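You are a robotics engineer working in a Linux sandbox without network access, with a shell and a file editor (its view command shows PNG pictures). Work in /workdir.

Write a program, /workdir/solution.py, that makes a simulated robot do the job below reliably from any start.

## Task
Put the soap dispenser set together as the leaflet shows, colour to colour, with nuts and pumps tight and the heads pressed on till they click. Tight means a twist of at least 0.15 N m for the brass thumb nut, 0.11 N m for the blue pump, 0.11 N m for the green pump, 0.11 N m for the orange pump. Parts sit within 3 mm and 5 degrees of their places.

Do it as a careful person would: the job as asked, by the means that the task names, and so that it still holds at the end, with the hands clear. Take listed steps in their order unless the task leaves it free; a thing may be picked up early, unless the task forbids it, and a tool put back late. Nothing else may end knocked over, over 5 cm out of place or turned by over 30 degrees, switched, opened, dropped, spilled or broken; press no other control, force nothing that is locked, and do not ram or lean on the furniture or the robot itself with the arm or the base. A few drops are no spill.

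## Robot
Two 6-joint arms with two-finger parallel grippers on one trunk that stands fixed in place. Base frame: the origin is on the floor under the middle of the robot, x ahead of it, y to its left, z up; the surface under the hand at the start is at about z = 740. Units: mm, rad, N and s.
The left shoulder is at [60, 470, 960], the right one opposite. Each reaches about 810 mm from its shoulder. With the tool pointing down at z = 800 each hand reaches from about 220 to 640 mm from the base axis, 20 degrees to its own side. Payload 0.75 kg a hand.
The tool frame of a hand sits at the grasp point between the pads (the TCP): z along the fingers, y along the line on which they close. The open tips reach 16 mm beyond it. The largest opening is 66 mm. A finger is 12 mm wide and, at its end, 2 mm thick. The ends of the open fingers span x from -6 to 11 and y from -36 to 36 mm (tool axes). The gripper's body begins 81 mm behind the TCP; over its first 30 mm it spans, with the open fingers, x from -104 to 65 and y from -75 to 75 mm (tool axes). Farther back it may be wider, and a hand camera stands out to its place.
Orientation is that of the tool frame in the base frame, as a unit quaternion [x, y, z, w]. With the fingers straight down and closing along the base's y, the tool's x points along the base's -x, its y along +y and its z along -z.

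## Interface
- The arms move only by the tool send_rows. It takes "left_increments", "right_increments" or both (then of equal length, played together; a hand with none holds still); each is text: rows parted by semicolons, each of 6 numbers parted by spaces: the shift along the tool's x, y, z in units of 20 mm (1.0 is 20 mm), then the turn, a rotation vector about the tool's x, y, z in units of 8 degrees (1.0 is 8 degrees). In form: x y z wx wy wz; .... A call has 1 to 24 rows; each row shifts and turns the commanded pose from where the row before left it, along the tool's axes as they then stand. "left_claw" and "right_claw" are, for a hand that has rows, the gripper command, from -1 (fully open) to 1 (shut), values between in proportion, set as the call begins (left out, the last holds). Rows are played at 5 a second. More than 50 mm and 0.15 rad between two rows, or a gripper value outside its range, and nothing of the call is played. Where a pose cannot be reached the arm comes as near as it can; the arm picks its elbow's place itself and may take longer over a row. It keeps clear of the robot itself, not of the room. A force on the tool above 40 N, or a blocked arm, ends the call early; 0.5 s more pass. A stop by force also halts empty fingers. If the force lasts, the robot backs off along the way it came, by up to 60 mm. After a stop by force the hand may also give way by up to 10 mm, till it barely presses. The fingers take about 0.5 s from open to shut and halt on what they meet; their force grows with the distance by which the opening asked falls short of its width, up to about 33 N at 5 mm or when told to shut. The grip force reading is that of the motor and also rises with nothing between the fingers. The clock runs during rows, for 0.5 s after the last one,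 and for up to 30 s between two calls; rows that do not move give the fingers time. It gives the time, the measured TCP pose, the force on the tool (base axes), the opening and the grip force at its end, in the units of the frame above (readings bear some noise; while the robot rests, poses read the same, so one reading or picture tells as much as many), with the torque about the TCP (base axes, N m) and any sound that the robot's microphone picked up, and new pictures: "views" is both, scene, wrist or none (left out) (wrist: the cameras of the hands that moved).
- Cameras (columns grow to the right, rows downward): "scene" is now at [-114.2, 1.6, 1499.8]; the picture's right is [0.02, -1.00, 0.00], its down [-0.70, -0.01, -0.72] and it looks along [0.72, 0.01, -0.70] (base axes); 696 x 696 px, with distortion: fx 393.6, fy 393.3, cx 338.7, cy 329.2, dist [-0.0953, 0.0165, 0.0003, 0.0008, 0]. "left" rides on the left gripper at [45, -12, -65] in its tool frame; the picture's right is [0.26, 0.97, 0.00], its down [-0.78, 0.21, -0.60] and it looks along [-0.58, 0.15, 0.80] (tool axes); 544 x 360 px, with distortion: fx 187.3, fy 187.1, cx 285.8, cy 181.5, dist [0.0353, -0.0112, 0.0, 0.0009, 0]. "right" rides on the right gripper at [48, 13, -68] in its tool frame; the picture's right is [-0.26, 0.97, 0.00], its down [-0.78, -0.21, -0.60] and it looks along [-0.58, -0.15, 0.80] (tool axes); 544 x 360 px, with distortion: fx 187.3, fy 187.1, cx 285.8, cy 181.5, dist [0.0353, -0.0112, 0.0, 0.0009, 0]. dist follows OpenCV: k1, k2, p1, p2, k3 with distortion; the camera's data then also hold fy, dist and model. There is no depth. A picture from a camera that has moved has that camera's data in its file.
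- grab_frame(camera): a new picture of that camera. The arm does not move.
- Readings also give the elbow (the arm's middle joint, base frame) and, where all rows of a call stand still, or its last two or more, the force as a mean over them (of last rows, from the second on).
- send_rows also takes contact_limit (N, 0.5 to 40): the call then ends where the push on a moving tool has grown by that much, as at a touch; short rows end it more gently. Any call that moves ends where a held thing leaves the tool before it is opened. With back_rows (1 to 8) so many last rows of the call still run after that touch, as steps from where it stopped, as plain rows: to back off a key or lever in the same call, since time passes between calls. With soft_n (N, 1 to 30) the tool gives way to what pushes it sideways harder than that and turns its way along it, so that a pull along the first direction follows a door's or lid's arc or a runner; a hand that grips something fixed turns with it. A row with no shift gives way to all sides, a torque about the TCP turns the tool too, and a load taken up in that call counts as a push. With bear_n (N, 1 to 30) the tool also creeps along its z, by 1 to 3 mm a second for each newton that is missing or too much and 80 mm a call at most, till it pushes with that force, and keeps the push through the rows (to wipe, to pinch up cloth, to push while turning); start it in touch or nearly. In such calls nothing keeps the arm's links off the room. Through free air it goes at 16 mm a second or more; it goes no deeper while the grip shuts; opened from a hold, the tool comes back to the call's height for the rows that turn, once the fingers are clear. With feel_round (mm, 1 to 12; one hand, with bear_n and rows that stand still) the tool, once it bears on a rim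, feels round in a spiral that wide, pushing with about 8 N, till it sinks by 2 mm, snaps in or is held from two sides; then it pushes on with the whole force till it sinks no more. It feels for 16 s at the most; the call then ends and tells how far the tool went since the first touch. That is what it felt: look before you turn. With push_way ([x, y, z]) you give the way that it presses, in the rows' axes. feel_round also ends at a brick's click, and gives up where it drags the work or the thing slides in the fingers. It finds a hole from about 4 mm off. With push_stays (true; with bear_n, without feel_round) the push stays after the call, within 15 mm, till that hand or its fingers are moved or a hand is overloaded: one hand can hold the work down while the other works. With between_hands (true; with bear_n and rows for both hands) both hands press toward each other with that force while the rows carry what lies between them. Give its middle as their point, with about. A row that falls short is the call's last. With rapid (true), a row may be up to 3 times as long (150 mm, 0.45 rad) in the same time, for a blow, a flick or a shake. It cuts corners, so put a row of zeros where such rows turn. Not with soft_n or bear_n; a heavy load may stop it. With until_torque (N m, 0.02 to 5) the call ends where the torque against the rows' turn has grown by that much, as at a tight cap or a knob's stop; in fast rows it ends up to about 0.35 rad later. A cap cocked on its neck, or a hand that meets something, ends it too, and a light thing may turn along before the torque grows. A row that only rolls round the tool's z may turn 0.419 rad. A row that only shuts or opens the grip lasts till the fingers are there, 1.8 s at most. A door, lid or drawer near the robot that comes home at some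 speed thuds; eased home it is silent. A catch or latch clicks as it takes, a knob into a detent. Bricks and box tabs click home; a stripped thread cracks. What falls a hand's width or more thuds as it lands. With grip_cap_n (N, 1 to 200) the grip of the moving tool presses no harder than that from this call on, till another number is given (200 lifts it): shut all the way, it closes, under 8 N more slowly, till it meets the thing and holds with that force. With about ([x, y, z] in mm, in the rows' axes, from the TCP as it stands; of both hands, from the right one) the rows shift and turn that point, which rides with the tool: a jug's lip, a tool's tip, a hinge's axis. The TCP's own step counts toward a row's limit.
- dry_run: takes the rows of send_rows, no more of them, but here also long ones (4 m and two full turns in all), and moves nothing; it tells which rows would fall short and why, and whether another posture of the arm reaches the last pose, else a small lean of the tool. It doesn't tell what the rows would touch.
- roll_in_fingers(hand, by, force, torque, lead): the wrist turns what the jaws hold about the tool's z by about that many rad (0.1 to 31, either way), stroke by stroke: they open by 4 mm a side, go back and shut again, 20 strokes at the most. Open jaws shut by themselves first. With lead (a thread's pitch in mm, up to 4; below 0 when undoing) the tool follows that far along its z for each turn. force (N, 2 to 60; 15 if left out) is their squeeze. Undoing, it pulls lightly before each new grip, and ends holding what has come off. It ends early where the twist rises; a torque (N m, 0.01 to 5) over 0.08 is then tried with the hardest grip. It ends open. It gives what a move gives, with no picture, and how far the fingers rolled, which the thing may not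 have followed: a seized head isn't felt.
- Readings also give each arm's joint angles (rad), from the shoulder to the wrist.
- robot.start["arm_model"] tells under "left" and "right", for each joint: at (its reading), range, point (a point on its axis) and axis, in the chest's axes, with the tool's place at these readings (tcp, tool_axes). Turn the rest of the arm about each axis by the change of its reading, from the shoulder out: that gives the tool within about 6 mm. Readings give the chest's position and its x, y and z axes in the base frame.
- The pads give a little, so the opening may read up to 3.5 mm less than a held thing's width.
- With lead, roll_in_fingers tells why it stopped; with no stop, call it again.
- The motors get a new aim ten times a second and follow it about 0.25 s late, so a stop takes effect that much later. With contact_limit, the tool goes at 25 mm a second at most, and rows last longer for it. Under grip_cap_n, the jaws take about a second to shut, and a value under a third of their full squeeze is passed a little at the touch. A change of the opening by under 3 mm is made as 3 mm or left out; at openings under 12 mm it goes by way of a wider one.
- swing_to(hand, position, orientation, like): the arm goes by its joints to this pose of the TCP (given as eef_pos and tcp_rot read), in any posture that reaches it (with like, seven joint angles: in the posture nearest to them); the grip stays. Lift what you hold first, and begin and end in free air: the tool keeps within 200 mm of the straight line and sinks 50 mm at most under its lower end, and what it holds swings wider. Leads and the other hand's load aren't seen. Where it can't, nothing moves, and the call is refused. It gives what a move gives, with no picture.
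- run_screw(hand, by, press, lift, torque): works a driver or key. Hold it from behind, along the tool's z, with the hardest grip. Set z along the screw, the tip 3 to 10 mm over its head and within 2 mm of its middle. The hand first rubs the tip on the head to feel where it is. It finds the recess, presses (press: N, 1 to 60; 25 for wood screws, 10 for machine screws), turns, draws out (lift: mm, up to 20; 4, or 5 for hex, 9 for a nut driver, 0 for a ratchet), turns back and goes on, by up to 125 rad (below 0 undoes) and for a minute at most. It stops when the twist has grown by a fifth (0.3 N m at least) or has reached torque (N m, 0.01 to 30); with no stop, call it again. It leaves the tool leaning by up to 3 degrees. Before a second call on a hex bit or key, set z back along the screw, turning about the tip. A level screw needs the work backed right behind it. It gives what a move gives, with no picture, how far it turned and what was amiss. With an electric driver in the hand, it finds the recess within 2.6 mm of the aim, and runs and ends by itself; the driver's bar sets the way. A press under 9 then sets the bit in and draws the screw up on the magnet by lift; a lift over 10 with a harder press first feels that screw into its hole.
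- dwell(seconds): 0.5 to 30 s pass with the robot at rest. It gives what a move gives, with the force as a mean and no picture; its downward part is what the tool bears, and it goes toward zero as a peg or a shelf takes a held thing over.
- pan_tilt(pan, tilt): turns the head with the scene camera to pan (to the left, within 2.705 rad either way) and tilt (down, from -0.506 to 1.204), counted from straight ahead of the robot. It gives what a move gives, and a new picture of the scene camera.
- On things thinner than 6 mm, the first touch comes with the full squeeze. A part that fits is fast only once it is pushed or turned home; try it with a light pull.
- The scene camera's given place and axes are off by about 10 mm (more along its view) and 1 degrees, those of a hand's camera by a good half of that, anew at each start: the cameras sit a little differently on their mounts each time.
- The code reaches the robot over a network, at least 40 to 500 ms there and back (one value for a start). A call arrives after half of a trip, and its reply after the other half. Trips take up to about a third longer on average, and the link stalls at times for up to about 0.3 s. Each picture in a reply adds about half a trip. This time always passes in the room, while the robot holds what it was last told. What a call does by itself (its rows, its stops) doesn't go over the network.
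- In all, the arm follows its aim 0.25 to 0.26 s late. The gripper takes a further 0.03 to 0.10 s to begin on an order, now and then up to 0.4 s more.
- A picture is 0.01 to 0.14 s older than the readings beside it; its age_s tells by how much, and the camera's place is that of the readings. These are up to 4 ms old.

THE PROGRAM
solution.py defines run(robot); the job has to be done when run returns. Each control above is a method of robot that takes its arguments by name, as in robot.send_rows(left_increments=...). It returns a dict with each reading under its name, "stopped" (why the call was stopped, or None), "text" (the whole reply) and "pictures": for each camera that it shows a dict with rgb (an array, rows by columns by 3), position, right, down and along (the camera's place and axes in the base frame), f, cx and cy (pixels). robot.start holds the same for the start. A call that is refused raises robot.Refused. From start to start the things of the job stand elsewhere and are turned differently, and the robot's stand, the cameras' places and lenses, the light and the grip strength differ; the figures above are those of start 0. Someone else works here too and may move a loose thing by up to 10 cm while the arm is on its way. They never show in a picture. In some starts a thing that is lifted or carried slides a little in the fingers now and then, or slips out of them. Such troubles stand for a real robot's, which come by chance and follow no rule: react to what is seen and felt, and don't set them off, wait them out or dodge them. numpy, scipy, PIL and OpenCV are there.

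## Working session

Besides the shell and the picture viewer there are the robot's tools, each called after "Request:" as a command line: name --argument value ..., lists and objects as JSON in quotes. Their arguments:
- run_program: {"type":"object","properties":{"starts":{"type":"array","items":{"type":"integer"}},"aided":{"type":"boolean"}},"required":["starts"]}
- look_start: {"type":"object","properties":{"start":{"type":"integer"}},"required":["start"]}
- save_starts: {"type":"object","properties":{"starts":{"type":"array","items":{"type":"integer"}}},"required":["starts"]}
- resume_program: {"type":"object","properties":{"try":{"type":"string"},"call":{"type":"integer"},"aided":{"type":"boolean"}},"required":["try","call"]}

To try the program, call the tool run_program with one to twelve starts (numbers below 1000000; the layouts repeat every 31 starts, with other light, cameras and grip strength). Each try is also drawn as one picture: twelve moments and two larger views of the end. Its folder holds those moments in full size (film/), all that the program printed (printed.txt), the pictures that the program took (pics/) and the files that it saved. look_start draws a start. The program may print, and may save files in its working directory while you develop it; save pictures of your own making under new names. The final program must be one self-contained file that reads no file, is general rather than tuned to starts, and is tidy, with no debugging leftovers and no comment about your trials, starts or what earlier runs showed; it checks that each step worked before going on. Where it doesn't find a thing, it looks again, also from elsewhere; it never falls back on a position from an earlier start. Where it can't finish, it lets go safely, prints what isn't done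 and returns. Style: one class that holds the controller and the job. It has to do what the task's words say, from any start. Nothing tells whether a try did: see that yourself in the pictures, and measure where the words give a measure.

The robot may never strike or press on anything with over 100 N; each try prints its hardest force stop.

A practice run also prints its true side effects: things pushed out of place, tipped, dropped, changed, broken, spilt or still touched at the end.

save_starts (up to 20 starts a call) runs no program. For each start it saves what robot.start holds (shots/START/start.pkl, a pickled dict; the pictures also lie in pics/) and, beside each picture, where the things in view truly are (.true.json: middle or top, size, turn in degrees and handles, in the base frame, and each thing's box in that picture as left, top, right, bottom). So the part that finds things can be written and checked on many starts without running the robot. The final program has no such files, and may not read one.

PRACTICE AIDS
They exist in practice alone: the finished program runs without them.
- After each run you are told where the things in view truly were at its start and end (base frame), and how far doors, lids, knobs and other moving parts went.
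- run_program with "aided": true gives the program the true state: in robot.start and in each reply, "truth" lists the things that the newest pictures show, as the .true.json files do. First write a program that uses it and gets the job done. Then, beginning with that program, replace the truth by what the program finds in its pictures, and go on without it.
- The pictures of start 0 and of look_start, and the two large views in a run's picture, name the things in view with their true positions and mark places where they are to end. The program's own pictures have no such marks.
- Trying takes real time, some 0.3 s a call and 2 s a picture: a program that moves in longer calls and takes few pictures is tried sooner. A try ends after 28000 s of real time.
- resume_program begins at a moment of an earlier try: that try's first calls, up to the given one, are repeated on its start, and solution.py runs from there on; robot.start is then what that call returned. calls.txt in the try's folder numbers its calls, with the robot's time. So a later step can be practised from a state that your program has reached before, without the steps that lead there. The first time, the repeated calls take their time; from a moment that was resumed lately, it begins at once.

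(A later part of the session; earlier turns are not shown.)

```bash
cd /workdir && cat src/c_vision*
```

```text
# ----------------------------------------------------------------- pictures

# What sets a colour off from the table. Things of a plain colour may be lighter or darker than what lies behind them.
CHROMA = {"blue": (-0.75, -0.25, 1.0), "green": (-1.2, 1.6, -0.55), "orange": (1.0, -0.6, -0.4),
          "brass": (0.4, 0.6, -1.0), "wood": (1.0, 0.0, -1.0), "white": (0.33, 0.33, 0.33),
          "plain": (0.33, 0.33, 0.33), "dark": (-0.33, -0.33, -0.33)}
HUES = {"blue": (200, 240, 0.45), "green": (105, 165, 0.33), "orange": (8, 29, 0.62),
        "brass": (36, 56, 0.55), "wood": (22, 42, 0.25)}
WORKSPACE = ((480, 30), (290, 660))


def new_view(picture, T, near=True):
    """A picture with its lens and pose; colours are scaled so that the table is grey 128."""
    rgb = picture["rgb"].astype(np.float32)
    pixels = rgb[::3, ::3].reshape(-1, 3)
    light = pixels.mean(1)
    pixels = pixels[light > 0.7 * np.percentile(light, 85)]
    return Record(rgb=rgb * (128 / np.median(pixels, 0)), T=T, lens=np.array(picture["dist"], float),
                  K=np.array([[picture["f"], 0, picture["cx"]], [0, picture["fy"], picture["cy"]], [0, 0, 1]]),
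                  hidden=np.zeros(rgb.shape[:2], np.uint8), layers={}, near=near)


def camera_pose(view, offset, mount):
    return forward(view.hand, view.joints + offset) @ mount


def layer(view, colour):
    """A picture that is high inside things of a colour."""
    if colour not in view.layers:
        view.layers[colour] = view.rgb @ np.array(CHROMA[colour], np.float32)
    return view.layers[colour]


def colour_mask(view, colour):
    if ("mask", colour) not in view.layers:
        if "hsv" not in view.layers:
            view.layers["hsv"] = cv2.cvtColor(cv2.GaussianBlur(view.rgb, (0, 0), 0.6), cv2.COLOR_RGB2HSV)
        hue, saturation, value = cv2.split(view.layers["hsv"])
        low, high, vivid = HUES[colour]
        view.layers["mask", colour] = ((hue > low) & (hue < high) & (saturation > vivid)
                                       & (saturation * value > 20)).astype(np.uint8)
    return view.layers["mask", colour]


def project(view, points, T=None):
    """Pixels of points that are given in the frame T (the base frame if left out)."""
    seen = apply(inverse(view.T) if T is None else inverse(view.T) @ T, points)
    return to_pixels(view, seen)


def to_pixels(view, seen):
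    depth = np.maximum(seen[..., 2], 1e-2)
    x, y = seen[..., 0] / depth, seen[..., 1] / depth
    k1, k2, p1, p2 = view.lens[:4]
    r = np.minimum(x * x + y * y, 3.6)
    gain = 1 + k1 * r + k2 * r * r + p1 * 2 * np.clip(y, -2, 2) + p2 * 2 * np.clip(x, -2, 2)
    return np.stack([view.K[0, 0] * (x * gain + p2 * r) + view.K[0, 2],
                     view.K[1, 1] * (y * gain + p1 * r) + view.K[1, 2]], -1).clip(-9000, 9000)


def on_level(view, pixel, height):
    """Where the ray through a pixel meets a level plane; None if it looks above it."""
    x, y = cv2.undistortPoints(np.array([[pixel]], float), view.K, view.lens)[0, 0]
    ray = view.T[:3, :3] @ [x, y, 1]
    scale = (height - view.T[2, 3]) / ray[2]
    return view.T[:3, 3] + scale * ray if scale > 0 else None


def sample(image, pixels, order=1):
    return map_coordinates(image, [pixels[..., 1], pixels[..., 0]], order=order, mode="nearest")


def in_sight(view, pixels, border=3):
    height, width = view.hidden.shape
    return ((pixels > border).all(-1) & (pixels < [width - 1 - border, height - 1 - border]).all(-1)
            & (sample(view.hidden, pixels, 0) == 0))


def paint(image, view, pieces, T, value=1, origin=(0, 0)):
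    """Fills the outlines of pieces into an image whose corner lies at a pixel of the view."""
    relative = inverse(view.T) @ T
    for piece in pieces:
        points = piece.corners
        if piece.radius > 25:
            points = np.vstack([points, along_edges(piece.start, piece.end, 4.0)[0]])
        seen = apply(relative, points)
        seen = seen[seen[:, 2] > 3]
        if len(seen) > 2:
            outline = cv2.convexHull(((to_pixels(view, seen) - origin) * 16).astype(np.int32))
            cv2.fillConvexPoly(image, outline, value, shift=4)
    return image


def unobstructed(view, points, blockers, margin=1.0):
    """Which points of the base frame the camera sees past these things."""
    free = np.ones(len(points), bool)
    for thing in blockers:
        back = inverse(thing.T)
        eye, local = apply(back, view.T[:3, 3]), apply(back, points)
        for piece in thing.shape.pieces:
            free &= ~pierces(piece, eye, local, 0.995, margin)
    return free


def outline(view, shape, T, blockers=(), spacing=2.5):
    """The visible outline of a shape: points in its frame, their outward normals in the picture, colours."""
    eye = apply(inverse(T), view.T[:3, 3])
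    found = [(np.zeros((0, 3)),) * 3 + (np.zeros(0, object),)]
    for piece in shape.pieces:
        rim = (piece.near[:, :3] @ eye + piece.near[:, 3] > 0) != (piece.far[:, :3] @ eye + piece.far[:, 3] > 0)
        if piece.colour is None or not rim.any():
            continue
        step = spacing * max(np.linalg.norm(piece.centre - eye), 60) / view.K[0, 0]
        points, edge = along_edges(piece.start[rim], piece.end[rim], step)
        across = unit(np.cross((piece.end - piece.start)[rim][edge], points - eye))
        across *= np.sign((across * (points - piece.centre)).sum(1))[:, None]
        keep = distance_to(shape.blank, points) > 0 if shape.blank else np.ones(len(points), bool)
        for other in shape.pieces:
            if other is not piece:
                alike = other.colour == piece.colour
                keep &= ~pierces(other, eye, points, *((9.0, -0.05) if alike else (0.998, 0.3)))
        found.append((points[keep], (piece.end - piece.start)[rim][edge][keep], across[keep],
                      np.full(keep.sum(), piece.colour, object)))
    for x, y, z, radius in shape.holes:
        if unit(eye - (x, y, z))[2] * (1 if z else -1) < 0.2:
            continue
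        across = ring(1, 1, 0, sides=int(8 + 1.5 * radius))
        found.append(((x, y, z) + radius * across, np.cross(UP, across), across, np.full(len(across), "plain", object)))
    points, tangents, across, colours = (np.concatenate(part) for part in zip(*found))
    pixels = project(view, points, T)
    normals = unit((project(view, points + 0.2 * unit(tangents), T) - pixels) @ [[0, 1], [-1, 0]])
    normals *= np.sign((normals * (project(view, points + 0.2 * across, T) - pixels)).sum(1))[:, None]
    keep = in_sight(view, pixels) & (apply(inverse(view.T) @ T, points)[:, 2] > 10)
    keep[keep] = unobstructed(view, apply(T, points[keep]), blockers)
    return points[keep], pixels[keep], normals[keep], colours[keep]


def match_edges(view, shape, T, reach, blockers=()):
    """Pairs the outline with the nearest fitting edges of the picture, up to reach pixels away."""
    points, pixels, normals, colours = outline(view, shape, T, blockers)
    steps = np.arange(-reach - 1.5, reach + 1.6, 0.5)
    lines = pixels[:, None] + steps[:, None] * normals[:, None]
    sideways = (normals @ [[0, 1], [-1, 0]])[:, None]
    fall = np.zeros((len(points), len(steps) - 4))
    for colour in set(colours):
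        mine = colours == colour
        profile = sum(sample(layer(view, colour), lines[mine] + k * sideways[mine]) for k in (-0.8, 0, 0.8)) / 3
        drop = profile[:, :-4] - profile[:, 4:]
        if colour == "dark":
            drop *= profile[:, :-4] > -75
        fall[mine] = np.abs(drop) if colour == "plain" else drop
    steps = steps[2:-2]
    peak = (fall[:, 1:-1] >= fall[:, :-2]) & (fall[:, 1:-1] > fall[:, 2:])
    best = 1 + np.argmax(peak * fall[:, 1:-1] * (1 - 0.6 * (steps[1:-1] / (reach + 0.5)) ** 2), 1)
    row = np.arange(len(best))
    before, top, after = fall[row, best - 1], fall[row, best], fall[row, best + 1]
    offset = steps[best] + 0.25 * np.clip((before - after) / (before - 2 * top + after - 1e-9), -1, 1)
    edges = pixels + offset[:, None] * normals
    weight = np.clip((top - 5) / 15, 0, 1) * peak[row, best - 1] * in_sight(view, edges)
    return Record(view=view, points=points, normals=normals, edges=edges, weight=weight,
                  offset=offset, colours=colours)


def edge_gaps(match, relative, swell=0.0):
    """Weighted pixel gaps between matched edges and the outline at a pose in the camera's frame."""
    pixels = to_pixels(match.view, apply(relative, match.points))
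    return match.weight * (((pixels - match.edges) * match.normals).sum(1) + swell)


def robust_fit(gaps, guess, mean, spread, tolerance, rounds=3):
    """Gauss-Newton on pixel gaps with a prior; outliers count less."""
    x = np.array(guess, float)
    for _ in range(rounds):
        r = gaps(x)
        J = np.stack([(gaps(x + 1e-3 * step) - r) / 1e-3 for step in np.diag(spread)], 1)
        w = 1.5 / (1 + (r / tolerance) ** 2) ** 2 / max(tolerance, 0.8) ** 2
        normal = J.T @ (J * w[:, None]) + np.eye(len(x))
        x -= spread * np.linalg.solve(normal, J.T @ (w * r) + (x - mean) / spread)
    return x


def fit_shape(views, shape, place, spread, reaches=(6, 4, 3, 2), blockers=(), swell=(0.0, 0.8)):
    """Fits the pose place(x) of a shape to pictures; x is near zero, within about its spread.

    Blur and shading move all edges in or out a little. That swell, given as mean and spread in pixels,
    is fitted too, so that it isn't taken for a change of distance.
    """
    spread = np.r_[spread, swell[1]]
    x = mean = np.r_[np.zeros(len(spread) - 1), swell[0]]
    for reach in reaches:
        matches = [match_edges(view, shape, place(x[:-1]), reach, blockers) for view in views]
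        backs = [inverse(view.T) for view in views]

        def gaps(values):
            T = place(values[:-1])
            return np.concatenate([edge_gaps(m, back @ T, values[-1]) for m, back in zip(matches, backs)])

        x = robust_fit(gaps, x, mean, spread, 0.35 * reach + 0.3)
    hits = np.concatenate([m.weight * (np.abs(m.offset - np.clip(x[-1], -0.7, 0.7)) < 1.2) for m in matches])
    expected = max(len(hits) + 10, (shape.high - shape.low).max() / 4)
    return Record(T=place(x[:-1]), x=x[:-1], swell=x[-1], share=hits.sum() / expected,
                  absent=hits.sum() < 0.2 * (len(hits) - 25))


def match_fingers(views, mount):
    """The open fingers' edges in a blend of views, in which all that lies behind them is blurred away."""
    blend = Record(**vars(views[0]))
    blend.rgb = np.sort([view.rgb for view in views], 0)[2 * len(views) // 3]
    blend.hidden, blend.layers, blend.T = np.zeros_like(blend.hidden), {}, mount
    paint(blend.hidden, blend, [box((-17, 18), (side * 34, side * 58), (-32, -15), None) for side in (1, -1)], np.eye(4))
    fit = fit_shape([blend], finger_ends(OPEN), lambda x: pose(None, x), (5, 5, 5), (24, 12, 6, 3, 2))
    return match_edges(blend, finger_ends(OPEN), fit.T, 2)


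def level_grid(centre, reach, height, cell):
    """Points of a level plane around a centre, as rows along x and columns along y."""
    xs, ys = (middle + np.arange(-half, half + 1, cell) for middle, half in zip(centre, reach))
    return np.stack(np.broadcast_arrays(xs[:, None], ys, height), -1)


def from_above(view, image, grid):
    """An image of a view as it lies on a level grid, and how well the camera sees each point."""
    seen = apply(inverse(view.T), grid)
    pixels = to_pixels(view, seen).astype(np.float32)
    free = cv2.remap(1 - view.hidden, pixels, None, cv2.INTER_NEAREST) * (seen[..., 2] > 20)
    sharpness = np.clip(2.5 - np.linalg.norm(seen, axis=-1) / view.K[0, 0] / 2.0, 0, 1) if view.near else 1.0
    return cv2.remap(image, pixels, None, cv2.INTER_LINEAR), cv2.erode(free, None) * np.float32(sharpness)


def peaks(score, count, apart):
    """Rows and columns of the highest places of a map."""
    score = score.copy()
    for _ in range(count):
        row, column = np.unravel_index(score.argmax(), score.shape)
        yield row, column
        score[max(row - apart, 0):row + apart + 1, max(column - apart, 0):column + apart + 1] = -np.inf


def plate_guesses(views, shape, height, centre, reach, count=4, cell=4.0):
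    """Likely poses of a long flat thing, from the edges that the views show at the levels of its plates."""
    plates = [piece for piece in shape.pieces if piece.half[0] > 15 and piece.half[1] > 50]
    maps = []
    for plate in plates:
        grid = level_grid(centre, np.add(reach, 170), height + plate.centre[2] + plate.half[2], cell)
        total, seen = 0, 0.7
        for view in views:
            image, weight = from_above(view, cv2.GaussianBlur(layer(view, "white"), (0, 0), 0.8), grid)
            slope = (cv2.Sobel(image, -1, 0, 1) + 1j * cv2.Sobel(image, -1, 1, 0)) / 8
            total, seen = total + weight * slope ** 2 / (np.abs(slope) ** 2 + 9), seen + weight
        maps.append(total / seen)
    headings = np.radians(np.arange(-90, 90, 2.5))
    u, v = np.mgrid[-168:169:cell, -168:169:cell]
    scores = np.zeros((len(headings),) + grid.shape[:2], np.float32)
    for score, angle in zip(scores, headings):
        x, y = np.abs(u * np.cos(angle) + v * np.sin(angle)), np.abs(v * np.cos(angle) - u * np.sin(angle))
        for plate, edges in zip(plates, maps):
            sides = np.exp(-((x - plate.half[0]) / cell) ** 2) * (y < plate.half[1])
            ends = np.exp(-((y - plate.half[1]) / cell) ** 2) * (x < plate.half[0])
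            score += cv2.filter2D((edges * np.exp(-2j * angle)).real.astype(np.float32), -1,
                                  (sides - 2 * ends).astype(np.float32), borderType=cv2.BORDER_CONSTANT)
    best = np.where((np.abs(grid[..., :2] - centre) <= reach).all(-1), scores.max(0), -1e6)
    return [pose(rot_z(headings[scores[:, i, j].argmax()]), (*grid[i, j, :2], height))
            for i, j in peaks(best, count, 3)]


def best_views(views, point, count):
    """The nearest views that show a point."""
    showing = [view for view in views if apply(inverse(view.T), point)[2] > 10
               and in_sight(view, project(view, point[None]), 8)[0]]
    return sorted(showing, key=lambda view: np.linalg.norm(view.T[:3, 3] - point))[:count]


def fit_level(views, shape, T, spread=(8, 8, 0.3, 0.06), **options):
    """Fits the place and heading of a thing that stands level."""
    return fit_shape(views, shape, lambda x: nudged(T, np.r_[x[:3], 0, 0, x[3]]), spread, **options)


def find_plate(views, shape, height, centre, reach, blockers=()):
    fits = []
    for T in plate_guesses(views, shape, height, centre, reach):
        chosen = best_views(views, apply(T, shape.pieces[0].centre), 6) or views[:1]
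        fits.append(fit_level(chosen, shape, T, blockers=blockers))
    return max(fits, key=lambda fit: fit.share)


def find_leaflet(views, stand):
    """The leaflet leans behind the stand; where it isn't seen, that space is kept clear all the same."""
    usual = stand @ pose(None, (170, 0, 0))
    views = sorted(views, key=lambda view: -len(outline(view, LEAFLET, usual)[0]))[:8:2]
    reaches = (12, 7, 4, 2) if views[0].near else (6, 4, 2)
    best = max((fit_level(views, LEAFLET, stand @ pose(None, (x, y, 0)), (20, 20, 0.3, 0.1), reaches=reaches)
                for x in range(115, 270, 25) for y in range(-140, 141, 28)), key=lambda fit: fit.share)
    return best.T if best.share > 0.4 else usual
```

```bash
cd /workdir && cat src/c_wsearch*
```

```text
def ground(things, point):
    """The height of the table, or of a low plate on it, under a point."""
    tops = [TABLE]
    for thing in things:
        local = apply(inverse(thing.T), point)
        tops += [thing.T[2, 3] + piece.centre[2] + piece.half[2] for piece in thing.shape.pieces
                 if piece.half[:2].min() > 15 and piece.centre[2] < 20 and thing.shape.kind not in RESTING
                 and (np.abs(local - piece.centre)[:2] < piece.half[:2]).all() and piece.half[2] < 20]
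    return max(tops)


def unexplained(view, colour, things, labels=True):
    """The pixels of a colour that no known thing accounts for, and the pixels that can't tell.

    The stand's labels come in all colours, so it is left out as a whole where they could mislead.
    """
    known, screened = np.zeros_like(view.hidden), np.zeros_like(view.hidden)
    for thing in things:
        if thing.shape.colour == colour or (labels and thing.shape is STAND):
            paint(known, view, thing.shape.coloured, thing.T)
        elif labels and thing.shape.high[2] > 100 and thing.shape is not LEAFLET:
            paint(screened, view, [piece for piece in thing.shape.pieces if piece.centre[2] > 20], thing.T)
    known = cv2.dilate(known, np.ones((5, 5), np.uint8)) | view.hidden
    mask = colour_mask(view, colour) & (1 - known)
    return mask, known | (screened & (1 - mask))


def colour_spots(views, masks, height, centre, reach, count):
    """Places on a level plane that show a colour in most of the views."""
    grid = level_grid(centre, reach, height, 3.0)
    total, seen = 0, 0.6
    for view, (mask, known) in zip(views, masks):
        image, weight = from_above(view, np.dstack([mask, 1 - known]).astype(np.float32), grid)
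        total, seen = total + weight * image[..., 0], seen + weight * image[..., 1]
    score = cv2.GaussianBlur(total / seen, (0, 0), 2.0)
    return [grid[i, j] for i, j in peaks(score, count, 8) if score[i, j] > max(0.06, 0.2 * score.max())]


def overlap(view, mask, known, shape, T):
    """How well a pose's coloured outline covers the pixels near it, and the shift that would centre it on them."""
    middle = apply(T, shape.middle)
    scale = view.K[0, 0] / apply(inverse(view.T), middle)[2]
    pixel, half = project(view, middle), int(scale * (shape.coloured[0].radius + 22)) + 3
    corner = np.maximum(pixel.astype(int) - half, 0)
    window = np.s_[corner[1]:int(pixel[1]) + half, corner[0]:int(pixel[0]) + half]
    seen, free = mask[window], 1 - known[window]
    drawn = paint(np.zeros_like(seen), view, shape.coloured, T, origin=corner)
    if not seen.any() or not (drawn & free).any():
        return 0.0, np.zeros(3)
    shift = np.mean(np.nonzero(seen), 1) - np.mean(np.nonzero(drawn & free), 1)
    shift = np.clip(shift, -7 * scale, 7 * scale)
    drawn = np.roll(drawn, shift.round().astype(int), (0, 1)) & free
    moved = on_level(view, pixel + shift[::-1], middle[2])
    return (drawn & seen).sum() / (drawn | seen).sum(), np.zeros(3) if moved is None else moved - middle


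def tube_contrast(views, poses):
    """For each pose of a pump, how much brighter the views are along its tube than beside it."""
    line = np.array([(0, y, z) for y in (0, 6, -6) for z in range(-95, -20, 5)])
    points = np.array([apply(T, line) for T in poses])
    ridges = []
    for view in views:
        pixels = project(view, points)
        tube, left, right = np.split(sample(layer(view, "white"), pixels), 3, 1)
        ridges.append(np.clip((tube - np.maximum(left, right)) / 20, 0, 1) * in_sight(view, pixels[:, :tube.shape[1]]))
    return np.mean(ridges, (0, 2))


def fit_part(views, shape, T, spread=None, **options):
    """Fits the whole pose of a part, turning it about its middle; without a spread it rests on something."""
    spread = spread or ((4, 4, 3, 0.06, 0.06, 0.2) if shape.kind == "pump" else (4, 4, 0.8, 0.008, 0.008, 0.2))
    middle = pose(None, shape.middle)
    return fit_shape(views, shape, lambda x: nudged(T @ middle, x) @ inverse(middle), spread, **options)


def fit_grip(view, shape, tool, grip, swell, blockers):
    """Fits a held part near the grip that it had; the fit says if it has turned or slid since.

    The first fit of a grip, which has no swell yet, allows for more of a turn, since the fingers right the part.
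    """
    def fit_from(guess, shift, turn):
        start = inverse(pose(None, PAD)) @ grip
        fit = fit_shape([view], shape, lambda x: tool @ pose(None, PAD) @ to_pose(x + guess) @ start,
                        np.repeat([shift, turn], 3), (12, 8, 5, 3, 2)[shift == 1:], blockers, swell or (0.0, 0.8))
        fit.slid = shift > 1
        return fit

    steady = fit_from(np.zeros(6), 1, 0.01 if swell else 0.025)
    guesses = [np.zeros(6)]
    moved = np.linalg.norm(steady.x[:3]) > 2.5 or np.linalg.norm(steady.x[3:]) > 0.07
    if moved or steady.share < 0.55:
        guesses += [size * way for way in np.diag([5, 0, 5, 0.2, 0, 0.2]) if way.any() for size in (1, -1, 2, -2)]
        guesses += [turn * np.eye(6)[4] for turn in np.arange(-0.6, 0.61, 0.075)]
    if steady.share < 0.3:
        guesses += [(x, 0, z, 0, turn, 0) for x, z in ((0, 0), (6, 0), (-6, 0), (0, 6)) for turn in np.arange(-1.2, 1.21, 0.15)]
    fits = [fit_from(guess, 4, 0.1) for guess in guesses]
    best = max(fits, key=lambda fit: fit.share + 0.05 * (fit is fits[0]))
    return best if best.share > steady.share + 0.1 else fits[0] if moved else steady


def part_guesses(views, masks, shape, rest, spot, floor):
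    """The headings that best explain the colour at a spot, for a part that rests in a given way."""
    upright = abs(rest[2, 2]) > 0.99
    span = {"nut": 1, "bottle": 180}.get(shape.kind, 360) if upright else 360
    poses = [pose(rot_z(turn)) @ rest for turn in np.radians(np.arange(0, span, 4 if shape.kind == "pump" else 20))]
    poses = [shifted(T, np.r_[(spot - apply(T, shape.middle))[:2], floor]) for T in poses]
    bonus = tube_contrast(views, poses) if shape.kind == "pump" else np.zeros(len(poses))
    guesses = []
    for k in np.argsort(-bonus)[:18]:
        covers, shifts = zip(*(overlap(view, *mask, shape, poses[k]) for view, mask in zip(views, masks)))
        guesses.append((np.mean(covers) + bonus[k], shifted(poses[k], np.average(shifts, 0, np.add(covers, 0.01)))))
    guesses.sort(key=lambda guess: -guess[0])
    rivals = [guess for guess in guesses if np.linalg.norm(to_vector(inverse(guess[1]) @ guesses[0][1])[3:]) > 0.5]
    return [T for score, T in guesses[:1] + rivals[:1] if score > max(0.15, guesses[0][0] - 0.1)]


def views_of_spot(views, masks, spot, things, count=5):
    """The nearest views that show colour at a spot, with their masks; those with a clear sight come first."""
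    around = spot + ring(4, 4, 0, sides=6)
    ranks = {}
    for k, view in enumerate(views):
        pixels = project(view, around)
        if (spot - view.T[:3, 3]) @ view.T[:3, 2] > 10 and (in_sight(view, pixels) * sample(masks[k][0], pixels, 0)).any():
            wide = spot + ring(18, 18, 0, sides=6)
            clear = (in_sight(view, project(view, wide)) & unobstructed(view, wide, things)).mean()
            ranks[k] = np.linalg.norm(view.T[:3, 3] - spot) * (2 - clear)
    chosen = [k for k in sorted(ranks, key=ranks.get)[:count] if ranks[k] < 2.5 * min(ranks.values())]
    return [views[k] for k in chosen], [masks[k] for k in chosen]


def find_part(views, shape, things, centre, reach, floor=None):
    """The best fit of a part that is none of the known things, scored from 0 to 1; None if no colour shows.

    With a floor, the part lies on something of about that height, perhaps at a slant, and not on the table.
    """
    masks = [unexplained(view, shape.colour, things, labels=not floor) for view in views]
    heights = np.add(floor or TABLE, (70, 25) if shape.kind == "bottle" else (15,))
    spread = (4, 4, 6, 0.15, 0.15, 0.2) if floor else None
    fits = []
    for spot in [spot for height in heights for spot in colour_spots(views, masks, height, centre, reach, 4)]:
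        near, near_masks = views_of_spot(views, masks, spot, things)
        for way, rest in enumerate(RESTING[shape.kind] if near else ()):
            for T in part_guesses(near, near_masks, shape, rest, spot, floor or ground(things, spot)):
                fit = fit_part(near, shape, T, spread, reaches=(5, 3, 2), blockers=things)
                if shape.kind == "bottle" and fit.share > 0.25:
                    fit = max(fit, fit_part(near, shape, fit.T, spread, reaches=(14, 10, 7, 5, 3, 2), blockers=things),
                              key=lambda fit: fit.share)
                fit.cover = np.mean([overlap(view, *mask, shape, fit.T)[0] for view, mask in zip(near, near_masks)])
                fit.score = fit.share * np.sqrt(fit.cover) * (0.85 if way else 1.0)
                fits.append(fit)
    return max(fits, key=lambda fit: fit.score, default=None)
```

```bash
cd /workdir && cat src/d_plan*
```

```text
# ----------------------------------------------------------------- planning

# How far forward and up the hands must keep from the robot's deck, and from the columns of its shoulders.
DECK, COLUMN, COLUMN_HALF_WIDTH = (172.0, 831.0), (160.0, 901.0), 49.0
PARKED = np.array([-0.2, -0.25, 1.6, 0.0, 1.4, 0.0])
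STANDOFF, SLACK = 45.0, 12.0
DETOUR, ONWARD_UNKNOWN = 3.0, 25.0
SYMMETRY = {"bottle": 180, "bar": 180, "nut": 10, "pump": 10, "head": 360, "holder": 180, "stand": 180}
LIFT = {"bottle": 45.0, "bar": 45.0, "nut": 30.0, "pump": 115.0, "head": 30.0}
TURNED_WIDTH = {"nut": 24, "pump": 30, "head": 26}
# Degrees by which the camera's side of the hand dips, and what that costs in fitting. A pump's own collar can hide the neck.
PART_VIEW = ((-40, 10, 45, 180), (4, 0, 0, 20))
PUMP_VIEW = ((-50, -44, 0, 30, 37, 41, 180), (0.5, 2.5, 2.5, 0, 0, 7, 20))
SWEEP = np.array([1.1, 1.0, 0.8, 0.6, 0.7, 0.3])


def clearance(balls, poses, things, floor=TABLE, ample=30.0):
    """For each pose, how far balls that ride on it stay from the table, the robot and the things."""
    points = balls[:, :3] @ poses[:, :3, :3].transpose(0, 2, 1) + poses[:, None, :3, 3]
    radii = balls[:, 3]
    x, y, z = np.moveaxis(points, -1, 0)
    deck = np.maximum(x - DECK[0], z - DECK[1])
    column = np.maximum(np.maximum(x - COLUMN[0], z - COLUMN[1]), np.abs(np.abs(y) - SHOULDER["left"][1]) - COLUMN_HALF_WIDTH)
    free = np.minimum((np.minimum(z - floor, np.minimum(deck, column)) - radii).min(1), ample)
    low, high = points.min(1) - radii.max() - ample, points.max(1) + radii.max() + ample
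    for thing in things:
        corners = apply(thing.T, thing.shape.corners)
        near = np.flatnonzero((low < corners.max(0)).all(1) & (high > corners.min(0)).all(1) & (free > -4))
        local = apply(inverse(thing.T), points[near])
        outside = np.maximum(thing.shape.low - local, local - thing.shape.high).max(2)
        row, ball = np.nonzero(outside - radii < free[near, None])
        if len(row):
            gaps = np.min([distance_to(piece, local[row, ball]) for piece in thing.shape.pieces], 0)
            np.minimum.at(free, near[row], gaps - radii[ball])
    return free


def grasp(spot, azimuth, tilt, roll, depth=0.0, side=0.0):
    """The tool's pose in a part's frame, from angles in degrees; the pads meet at the spot."""
    axes = rot_z(np.radians(azimuth)) @ rot_x(np.radians(side)) @ tool_axes(0, *np.radians([tilt, roll]))
    return pose(axes, np.array(spot, float) - axes @ (PAD - [0, 0, depth]))


def carried(shape, grip):
    """The balls of a held part in the tool frame."""
    balls = part_balls(shape)
    return np.c_[apply(grip, balls[:, :3]), balls[:, 3]]


def awkwardness(q):
    """A cost of postures near full stretch, a straight wrist or a joint's end; infinite where out of reach."""
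    margin = np.minimum(q - JOINT_LOW, JOINT_HIGH - q)[..., 3:].min(-1)
    cost = (8 * np.maximum(1.0 - q[..., 2], 0) + 8 * np.maximum(0.35 - np.abs(q[..., 4]), 0)
            + 25 * np.maximum(q[..., 1] - 1.1, 0) + 6 * np.maximum(q[..., 2] - 2.45, 0)
            + 15 * np.maximum(0.2 - margin, 0) + 0.6 * (q[..., 4] < 0) + 0.1 * np.abs(q[..., 3]) + 0.05 * np.abs(q[..., 5]))
    return np.nan_to_num(cost, nan=np.inf)


def rate(hand, poses, balls, things, floor=TABLE, least=1.5, near=None):
    """The best posture for each tool pose, and a cost that is infinite where it is out of reach or not free."""
    options = postures(hand, poses)
    costs = awkwardness(options)
    if near is not None:
        costs += 0.3 * np.nan_to_num(np.abs(options - near)[..., 3:].sum(-1))
    row, flip = np.arange(len(poses)), costs.argmin(1)
    cost = costs[row, flip]
    able = np.flatnonzero(np.isfinite(cost))
    for some in np.split(able, np.arange(500, len(able), 500)) if len(able) and things is not None else ():
        room = clearance(balls, poses[some], things, floor)
        cost[some] += np.where(room < least, np.inf, 15 / np.maximum(room + 1, 1))
    return options[row, flip], cost


def raised(hand, q, rise):
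    """A posture like q with the tool higher up, and nearer to the shoulder if it has to be."""
    T = forward(hand, q)
    inward = unit((SHOULDER[hand] - T[:3, 3]) * [1, 1, 0])
    for share in (0, 0.3, 0.7):
        path = joint_path(hand, straight(T, shifted(T, rise * (UP + share * inward)), 25), q)
        if path and path[-1][2] > min(q[2], 0.6):
            return path[-1]
    return np.maximum(q - [0, rise / 450, 0, 0, 0, 0], JOINT_LOW)


def route(hand, start, goal, balls, things, floor=TABLE):
    """Postures to swing through from one to another, no higher than need be; None if there is no free way."""
    def room(stops):
        steps = [np.linspace(a, b, int(np.abs((b - a) * SWEEP).max() / 0.04) + 2) for a, b in zip(stops, stops[1:])]
        return clearance(balls, np.array([forward(hand, q) for q in np.vstack(steps)]), things, floor).min()

    needs = [min(room([q, q]) - 2, 20) for q in (start, goal)]
    if room([start, goal]) >= min(needs) and (min(needs) >= 16 or np.abs(goal - start).max() < 0.3):
        return [goal]
    ends = [[], []]
    for rise in (30, 60, 100, 150, 210, 280):
        for side, q in enumerate((start, goal)):
            high = raised(hand, q, rise)
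            if room([q, high]) >= needs[side]:
                ends[side].append(high)
        for way in ([*ends[0][-1:], goal], [*ends[1][-1:], goal], [*ends[0][-1:], *ends[1][-1:], goal]):
            high = ([start] * (len(way) < 3) + way)[:2 + (len(way) < 3)]
            if len(way) > 1 and room([start] + way) >= min(needs) and room(high) >= 16:
                return way
    return None


def way_out(hand, q, balls, things, ways, tolerance=1.0):
    """Of ways, each a list of shifts from the tool's pose at q, the one with most room.

    It has to end under the open sky, and may be tighter than its start by a tolerance. None if there is no such way.
    """
    T = forward(hand, q)
    least = min(clearance(balls, T[None], things)[0], 2.0) - tolerance
    best, most = None, -np.inf
    for rank, shifts in enumerate(ways):
        stops = [T] + [shifted(T, shift) for shift in shifts]
        above = clearance(balls, np.array([shifted(stops[-1], rise * UP) for rise in range(0, 121, 20)]), things)
        if above[0] < 6 or above.min() < 2 or 0.3 * min(above[0], 18) + 7 - 0.1 * rank < most:
            continue
        poses = [step for a, b in zip(stops, stops[1:]) for step in straight(a, b, 7)]
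        path = joint_path(hand, poses, q)
        room = clearance(balls, np.array(poses), things) if path else None
        if path and room.min() >= least:
            worth = (np.minimum(room, 6).mean() + np.minimum(room, 1).min() + 0.3 * min(above[0], 18) - 0.1 * rank
                     - 8 * max(0.55 - np.min(path, 0)[2], 0))
            if worth > most:
                best, most = Record(stops=stops[1:], q=path[-1]), worth
    return best


def ways_back(T):
    """Ways for an empty hand to come to a grasp or to leave it."""
    back = -STANDOFF * T[:3, 2]
    return [[back, back + 25 * UP], [back], [back, 2 * back], [back, back + 60 * UP], [back, 3 * back],
            [back, back + 110 * UP], [back / 2, back / 2 + 60 * UP]]


def ways_up(T):
    """Ways to take a part from where it lies."""
    level = [np.array([np.cos(a), np.sin(a), 0]) for a in np.arange(0, 6.2, np.pi / 4)]
    return ([[50 * UP], [130 * UP], [15 * UP, 15 * UP - 70 * T[:3, 2]], [4 * UP, 4 * UP - 110 * T[:3, 2]]]
            + [[rise * UP, rise * UP + far * way, (rise + 45) * UP + far * way]
               for rise in (6, 45) for far in (25, 70, 120) for way in level])


def aimed_at(target, distance, azimuths, tilts, rolls):
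    """Tool poses that point at a target, from angles in degrees."""
    axes = [tool_axes(*np.radians([a, t, r])) for a in azimuths for t in tilts for r in rolls]
    return np.array([pose(R, target - distance * R[:, 2]) for R in axes])


def grasp_rows(kind):
    """The grasps of a kind of thing. Those that can't fit a part serve to fetch it out of a tight place."""
    def family(spot, width, cost, tilts, azimuths=(0,), skews=(0,), sides=(0,), depths=(0,), fits=-1, wider=0):
        return [Record(pose=grasp(spot, azimuth, tilt, roll + skew, depth, side), width=width, fits=tilt <= fits,
                       opening=width + SLACK + wider + abs(skew) // 4,
                       cost=cost + abs(skew) / 12 + abs(side) / 8 - depth / 3)
                for azimuth in azimuths for tilt in tilts for roll in (0, 180)
                for skew in skews for side in sides for depth in depths]

    def either_way(*azimuths):
        return sorted({(sign * azimuth + half) % 360 for azimuth in azimuths for sign in (1, -1) for half in (0, 180)})

    if kind == "holder":
        return [row for y in (103, -103) for z in (45, 60) for row in family((-8, y, z), 4, 0, range(35, 86, 5), wider=6)]
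    if kind == "stand":
        return family((0, POSTS[0], 80), 13, 0, range(40, 81, 10), range(0, 360, 15), wider=6)
    if kind == "bottle":
        return family((0, 0, 109), 22, 0, range(0, 121, 10), range(0, 180, 10), fits=90)
    if kind == "bar":
        return [row for y in (0, -15, 15) for tilt in range(0, 46, 3)
                for row in family((0, y, 3), 42, abs(y) / 5 + tilt / 40, [tilt], [90], depths=(0, -5.5), fits=90)]
    if kind == "nut":
        return (family((0, 0, 12), 24, 0, range(0, 181, 5), fits=90)
                + family((0, 0, 12), 24, 1, range(20, 56, 5), skews=(-36, -24, -12, 12, 24, 36), depths=(-3,))
                + family((0, 0, 12), 24, 1, range(125, 181, 10), depths=(-4.5,)))
    if kind == "pump":
        across = range(35, 146, 10)
        return (family((0, 0, 9), 30, 0, range(30, 151, 6), fits=90) + family((0, 0, -10), 12, 1.5, across)
                + family((0, 0, 9), 30, 1.5, across, skews=(-28, -14, 14, 28)) + family((0, 0, 35), 8, 5, across)
                + [row for z in (-38, -60, -86) for row in family((0, 0, z), 4, 2 - z / 25, across, skews=range(-40, 41, 20))])
    cap, spout, steep = (0, 0, 17), (25, 0, 18.2), [*range(0, 56, 10), *range(130, 181, 10)]
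    return ([row for skew in (0, 10, 20)
             for row in family(cap, 26, skew / 20, range(0, 181, 10), either_way(skew), depths=(0, -3.5), fits=90)]
            + family(cap, 26, 1, steep, either_way(0, 15, 30), sides=(-24, -12, 12, 24), depths=(-1.5,), wider=2)
            + family(cap, 26, 3, steep, either_way(33, 46), depths=(0, -3.5), wider=12)
            + family((11.2, 0, 18), 48, 5, steep, either_way(90, 75), depths=(-2,))
            + family(spout, 10, 4, steep, either_way(0, 15, 30), depths=(-3,), wider=2)
            + family((0, 0, 5), 16, 0, range(110, 181, 10), either_way(60, 75, 90))
            + family((23, 0, 18.2), 6, -9, [0], range(-30, 211, 15), sides=[90], depths=(0, -2.5), fits=90))


def table_of(kind, rows):
    """Grasps as arrays, each in all the turns that leave the thing the same.

    For fitting, those cost least in which the camera looks past the part at what lies below it.
    """
    spins = np.array([pose(rot_z(np.radians(turn))) for turn in range(0, 360, SYMMETRY[kind])])
    poses, widths, openings, costs, fits = (np.array([vars(row)[key] for row in rows])
                                            for key in ("pose", "width", "opening", "cost", "fits"))
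    camera_dip = np.degrees(np.arctan2(-poses[:, 2, 0], -poses[:, 2, 2]))
    fitting = np.where(fits, np.interp(camera_dip, *(PUMP_VIEW if kind == "pump" else PART_VIEW)), np.inf)
    return Record(poses=spins[None] @ poses[:, None], widths=widths, openings=openings, costs=costs, fitting=fitting)


@lru_cache(maxsize=None)
def grasp_table(kind):
    """The grasps of a kind of thing that the open hand can take up."""
    aloft = Record(shape=next(shape for shape in SHAPES.values() if shape.kind == kind), T=pose(None, (2000, 0, 2000)))

    def room(row, gap, *backs):
        poses = np.array([aloft.T @ row.pose @ pose(None, -back * UP) for back in backs])
        return clearance(hand_balls(gap), poses, [aloft]).min()

    return table_of(kind, [row for row in grasp_rows(kind) if room(row, row.opening, 0, 10, 25) > 1.5
                           and (row.opening > row.width + SLACK or room(row, row.width, 0) > 1.5 * row.fits - 2.5)])


def hold_costs(hand, table, T, things, lift=12.0, extra=0.0, near=None):
    """Cost and posture of each grasp of a thing at a pose, with room to draw back and lift. Without things, by reach."""
    tools = T @ table.poses
    cost, q = np.full(tools.shape[:2], np.inf), np.zeros(tools.shape[:2] + (6,))
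    corners = np.array([(x, y, z, 1) for x, side, z in ((-110, 18, -98), (62, 20, -74), (0, 70, -80)) for y in (side, -side)])
    able = ((tools[..., 2, :] @ corners.T).min(-1) > TABLE + 8) & np.isfinite(table.costs + extra)[:, None]
    for opening in np.unique(table.openings[able.any(1)]):
        some = able & (table.openings == opening)[:, None]
        q[some], cost[some] = rate(hand, tools[some], hand_balls(opening), things, near=near)
        for away in () if things is None else (tools @ pose(None, -25 * UP), pose(None, lift * UP) @ tools):
            some &= np.isfinite(cost)
            if some.any():
                cost[some] = 0.75 * cost[some] + 0.25 * rate(hand, away[some], hand_balls(opening), things, least=0.5)[1]
    row, spin = np.arange(len(cost)), cost.argmin(1)
    return cost[row, spin] + extra, q[row, spin]


def pick_cost(shape, T, things):
    table = grasp_table(shape.kind)
    return min(hold_costs(hand, table, T, things, extra=table.costs)[0].min() for hand in HANDS)


def fitting_costs(shape, goals, things):
    """For each hand and grasp, the cost of fitting a part at the best of its goals, given as (cost, pose)."""
    table = grasp_table(shape.kind)
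    return {hand: table.costs + np.min([cost + hold_costs(hand, table, T, things, LIFT[shape.kind], table.fitting)[0]
                                        for cost, T in goals], 0) for hand in HANDS}


def free_places(shape, T, things, area):
    """Poses in which a part that is at T could be laid down among the things, each with a cost."""
    spots = level_grid(*WORKSPACE, TABLE, 35).reshape(-1, 3)
    spots = spots[(spots[:, :2] @ area[:, :2].T + area[:, 2]).max(1) < 0]
    ways = {"nut": [0, 2], "head": [0, 2, 3, 4]}.get(shape.kind, [0])
    rests = [RESTING[shape.kind][way] for way in ways if way == 0 or lean(T) > 45 or lean(RESTING[shape.kind][way]) < 45]
    places = []
    for rest in rests:
        span = SYMMETRY[shape.kind] if rest[2, 2] > 0.99 else 360
        poses = np.array([pose(rot_z(turn), spot) @ rest for spot in spots for turn in np.radians(np.arange(0, span, 45))])
        room = clearance(part_balls(shape), poses, things, floor=0, ample=60)
        best = np.argsort(-room + 0.06 * np.abs(poses[:, 1, 3]))[:400]
        places += [((60 - room[k]) / 30, poses[k]) for k in best if room[k] > 14]
    return places


def stopovers(shape, places, holds, fittings, things):
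    """Of places to lay a part down, some that one of the holds can reach, with the cost of fitting it from there."""
    table = grasp_table(shape.kind)

    def onward(place, among):
        return min(ONWARD_UNKNOWN, *(hold_costs(hand, table, place, among, extra=fittings[hand])[0].min() for hand in HANDS))

    rough = []
    for cost, place in places:
        there = min(hold_costs(hand, grasps, place, None, extra=extra)[0].min() for hand, grasps, extra in holds)
        if np.isfinite(there):
            rough.append((cost + there + onward(place, None), cost, place))
    rough.sort(key=lambda entry: entry[0])
    return [(cost + onward(place, things), place) for _, cost, place in rough[:12] + rough[12:120:6]]


def moves_of(hand, table, costs, q, T):
    return [Record(cost=costs[k], hand=hand, q=q[k], T=T, width=table.widths[k], opening=table.openings[k],
                   fits=np.isfinite(table.fitting[k])) for k in np.flatnonzero(np.isfinite(costs))]


def pick_moves(shape, T, goals, things, later, area):
    """Ways to take a part toward its goals. With later things given, it is only to be set aside for that time."""
    table = grasp_table(shape.kind)
    picks = {hand: hold_costs(hand, table, T, things) for hand in HANDS}
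    fittings = fitting_costs(shape, goals, later or things)
    moves = [move for hand, (costs, q) in picks.items() if not later
             for move in moves_of(hand, table, costs + fittings[hand], q, T)]
    holds = []
    for hand, (costs, _) in picks.items():
        costs = costs + table.costs
        if np.isfinite(costs).any():
            holds.append((hand, table, np.where(costs < np.sort(costs)[:120][-1] + 1e-6, costs, np.inf)))
    if holds and shape is not BAR and not any(move.cost < DETOUR + 3 for move in moves):
        stops = stopovers(shape, free_places(shape, T, things + (later or []), area), holds, fittings, later or things)
        for hand, _, extra in holds if stops else ():
            costs = np.min([cost + hold_costs(hand, table, place, things, 40, extra)[0] for cost, place in stops], 0)
            moves += moves_of(hand, table, DETOUR + costs, picks[hand][1], T)
    return moves


def put_moves(hand, hold, goals, things, lift, extra=0.0):
    """Ways to bring a part that is in a hold to one of its goals."""
    moves = []
    for cost, T in goals:
        costs, q = hold_costs(hand, hold, T, things, lift, cost + extra)
        moves += moves_of(hand, hold, costs, q, forward(hand, q[0]) @ inverse(hold.poses[0, 0]))
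    return moves


def turn_moves(shape, T, angles, things):
    """Ways to turn an upright part in one stroke, by as much as can be of one of some angles."""
    table = grasp_table(shape.kind)
    rows = np.flatnonzero(np.isfinite(table.fitting) & (table.widths == TURNED_WIDTH[shape.kind]))
    rows, spins = (index.ravel() for index in np.meshgrid(rows, np.arange(0, table.poses.shape[1], 2)))
    grasps = table.poses[rows, spins]
    slant = table.costs[rows] + 1.5 / np.maximum(-grasps[:, 2, 2], 0.01) ** 2
    moves = []
    for hand, angle in ((hand, angle) for hand in HANDS for angle in angles):
        turns = np.linspace(0, angle, int(abs(angle) / 0.17) + 2)
        tools = T @ np.array([pose(rot_z(turn)) for turn in turns])[:, None] @ grasps
        q = postures(hand, tools.reshape(-1, 4, 4)).reshape(len(turns), -1, 2, 6)
        costs = awkwardness(q)
        steps = np.cumprod((costs < 5) & (np.abs(np.diff(q, axis=0, prepend=q[:1])).max(-1) < 0.45), 0).sum(0)
        worst = np.take_along_axis(np.maximum.accumulate(costs), np.maximum(steps - 1, 0)[None], 0)[0]
        rough = slant[:, None] + 0.6 * worst + 2.5 * np.abs(angle - turns[steps - 1]) / max(abs(angles[0]) / 4, 0.6)
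        rough[steps < 2] = np.inf
        for k, flip in zip(*np.unravel_index(np.argsort(rough, None)[:60], rough.shape)):
            room = clearance(hand_balls(table.openings[rows[k]]), tools[:steps[k, flip], k], things) if steps[k, flip] else []
            free = int(np.cumprod(np.array(room) > 2).sum())
            if free > 1:
                short = abs(turns[steps[k, flip] - 1] - turns[free - 1]) / max(abs(angles[0]) / 4, 0.6)
                moves.append(Record(cost=rough[k, flip] + 2.5 * short + 10 / room[:free].min(), hand=hand, T=T,
                                    q=q[0, k, flip], width=table.widths[rows[k]], opening=table.openings[rows[k]],
                                    fits=True, angle=turns[free - 1]))
    return moves


def first_free(moves, shape, things, lifted=True):
    """The first of the moves whose grasp can be got at and, if it is to be lifted, left again with the thing."""
    for move in moves[:150]:
        tool = forward(move.hand, move.q)
        move.grasp = inverse(move.T) @ tool
        move.entry = way_out(move.hand, move.q, hand_balls(move.opening), things + [Record(shape=shape, T=move.T)],
                             ways_back(tool))
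        if move.entry and lifted:
            laden = np.vstack([hand_balls(move.width), carried(shape, inverse(move.grasp))])
            move.lift = way_out(move.hand, move.q, laden, things, ways_up(tool))
        if move.entry and (not lifted or move.lift):
            return move
    return None


def sweeps_clear(fixture, goal, things):
    """Whether a fixture that is dragged to a goal keeps off the things that don't ride on it."""
    away = pose(None, (1000, 0, 0))
    backs = np.array([away @ inverse(T) for T in [fixture.T] + straight(fixture.T, goal, 12)])
    for thing in things:
        if not rides_on(fixture, thing):
            room = clearance(part_balls(thing.shape), backs @ thing.T, [Record(shape=fixture.shape, T=away)], floor=-99)
            if room.min() < min(room[0] - 1, 4):
                return False
    return True


def rides_on(fixture, thing):
    return ground([fixture], apply(thing.T, thing.shape.middle)) > TABLE


def drag_goals(fixture, far, turns, things, area):
    """Poses, so far away and turned by so many degrees, to which a fixture can be dragged past the things."""
    goals = [shifted(turned_about(fixture.T, fixture.T[:3, 3], np.radians(turn)), way)
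             for way in (ring(far, far, 0, sides=12) if far else [0]) for turn in turns]
    return [goal for goal in goals if (area[:, :2] @ goal[:2, 3] + area[:, 2]).max() < 70 and sweeps_clear(fixture, goal, things)]


def drag_moves(fixture, goal, things):
    """Grasps with which an arm can drag a fixture to a goal."""
    table = grasp_table(fixture.shape.kind)
    moves = []
    for hand in HANDS:
        costs, q = hold_costs(hand, table, fixture.T, things)
        for move in sorted(moves_of(hand, table, costs, q, fixture.T), key=lambda move: move.cost)[:25]:
            hold = inverse(fixture.T) @ forward(hand, move.q)
            poses = [T @ hold for T in straight(fixture.T, goal, 12)]
            path = joint_path(hand, poses, move.q)
            room = clearance(hand_balls(move.opening), np.array(poses), things).min()
            if path and room > 4:
                move.cost += awkwardness(np.array(path)).max() + 15 / room
                moves.append(move)
    return moves
```

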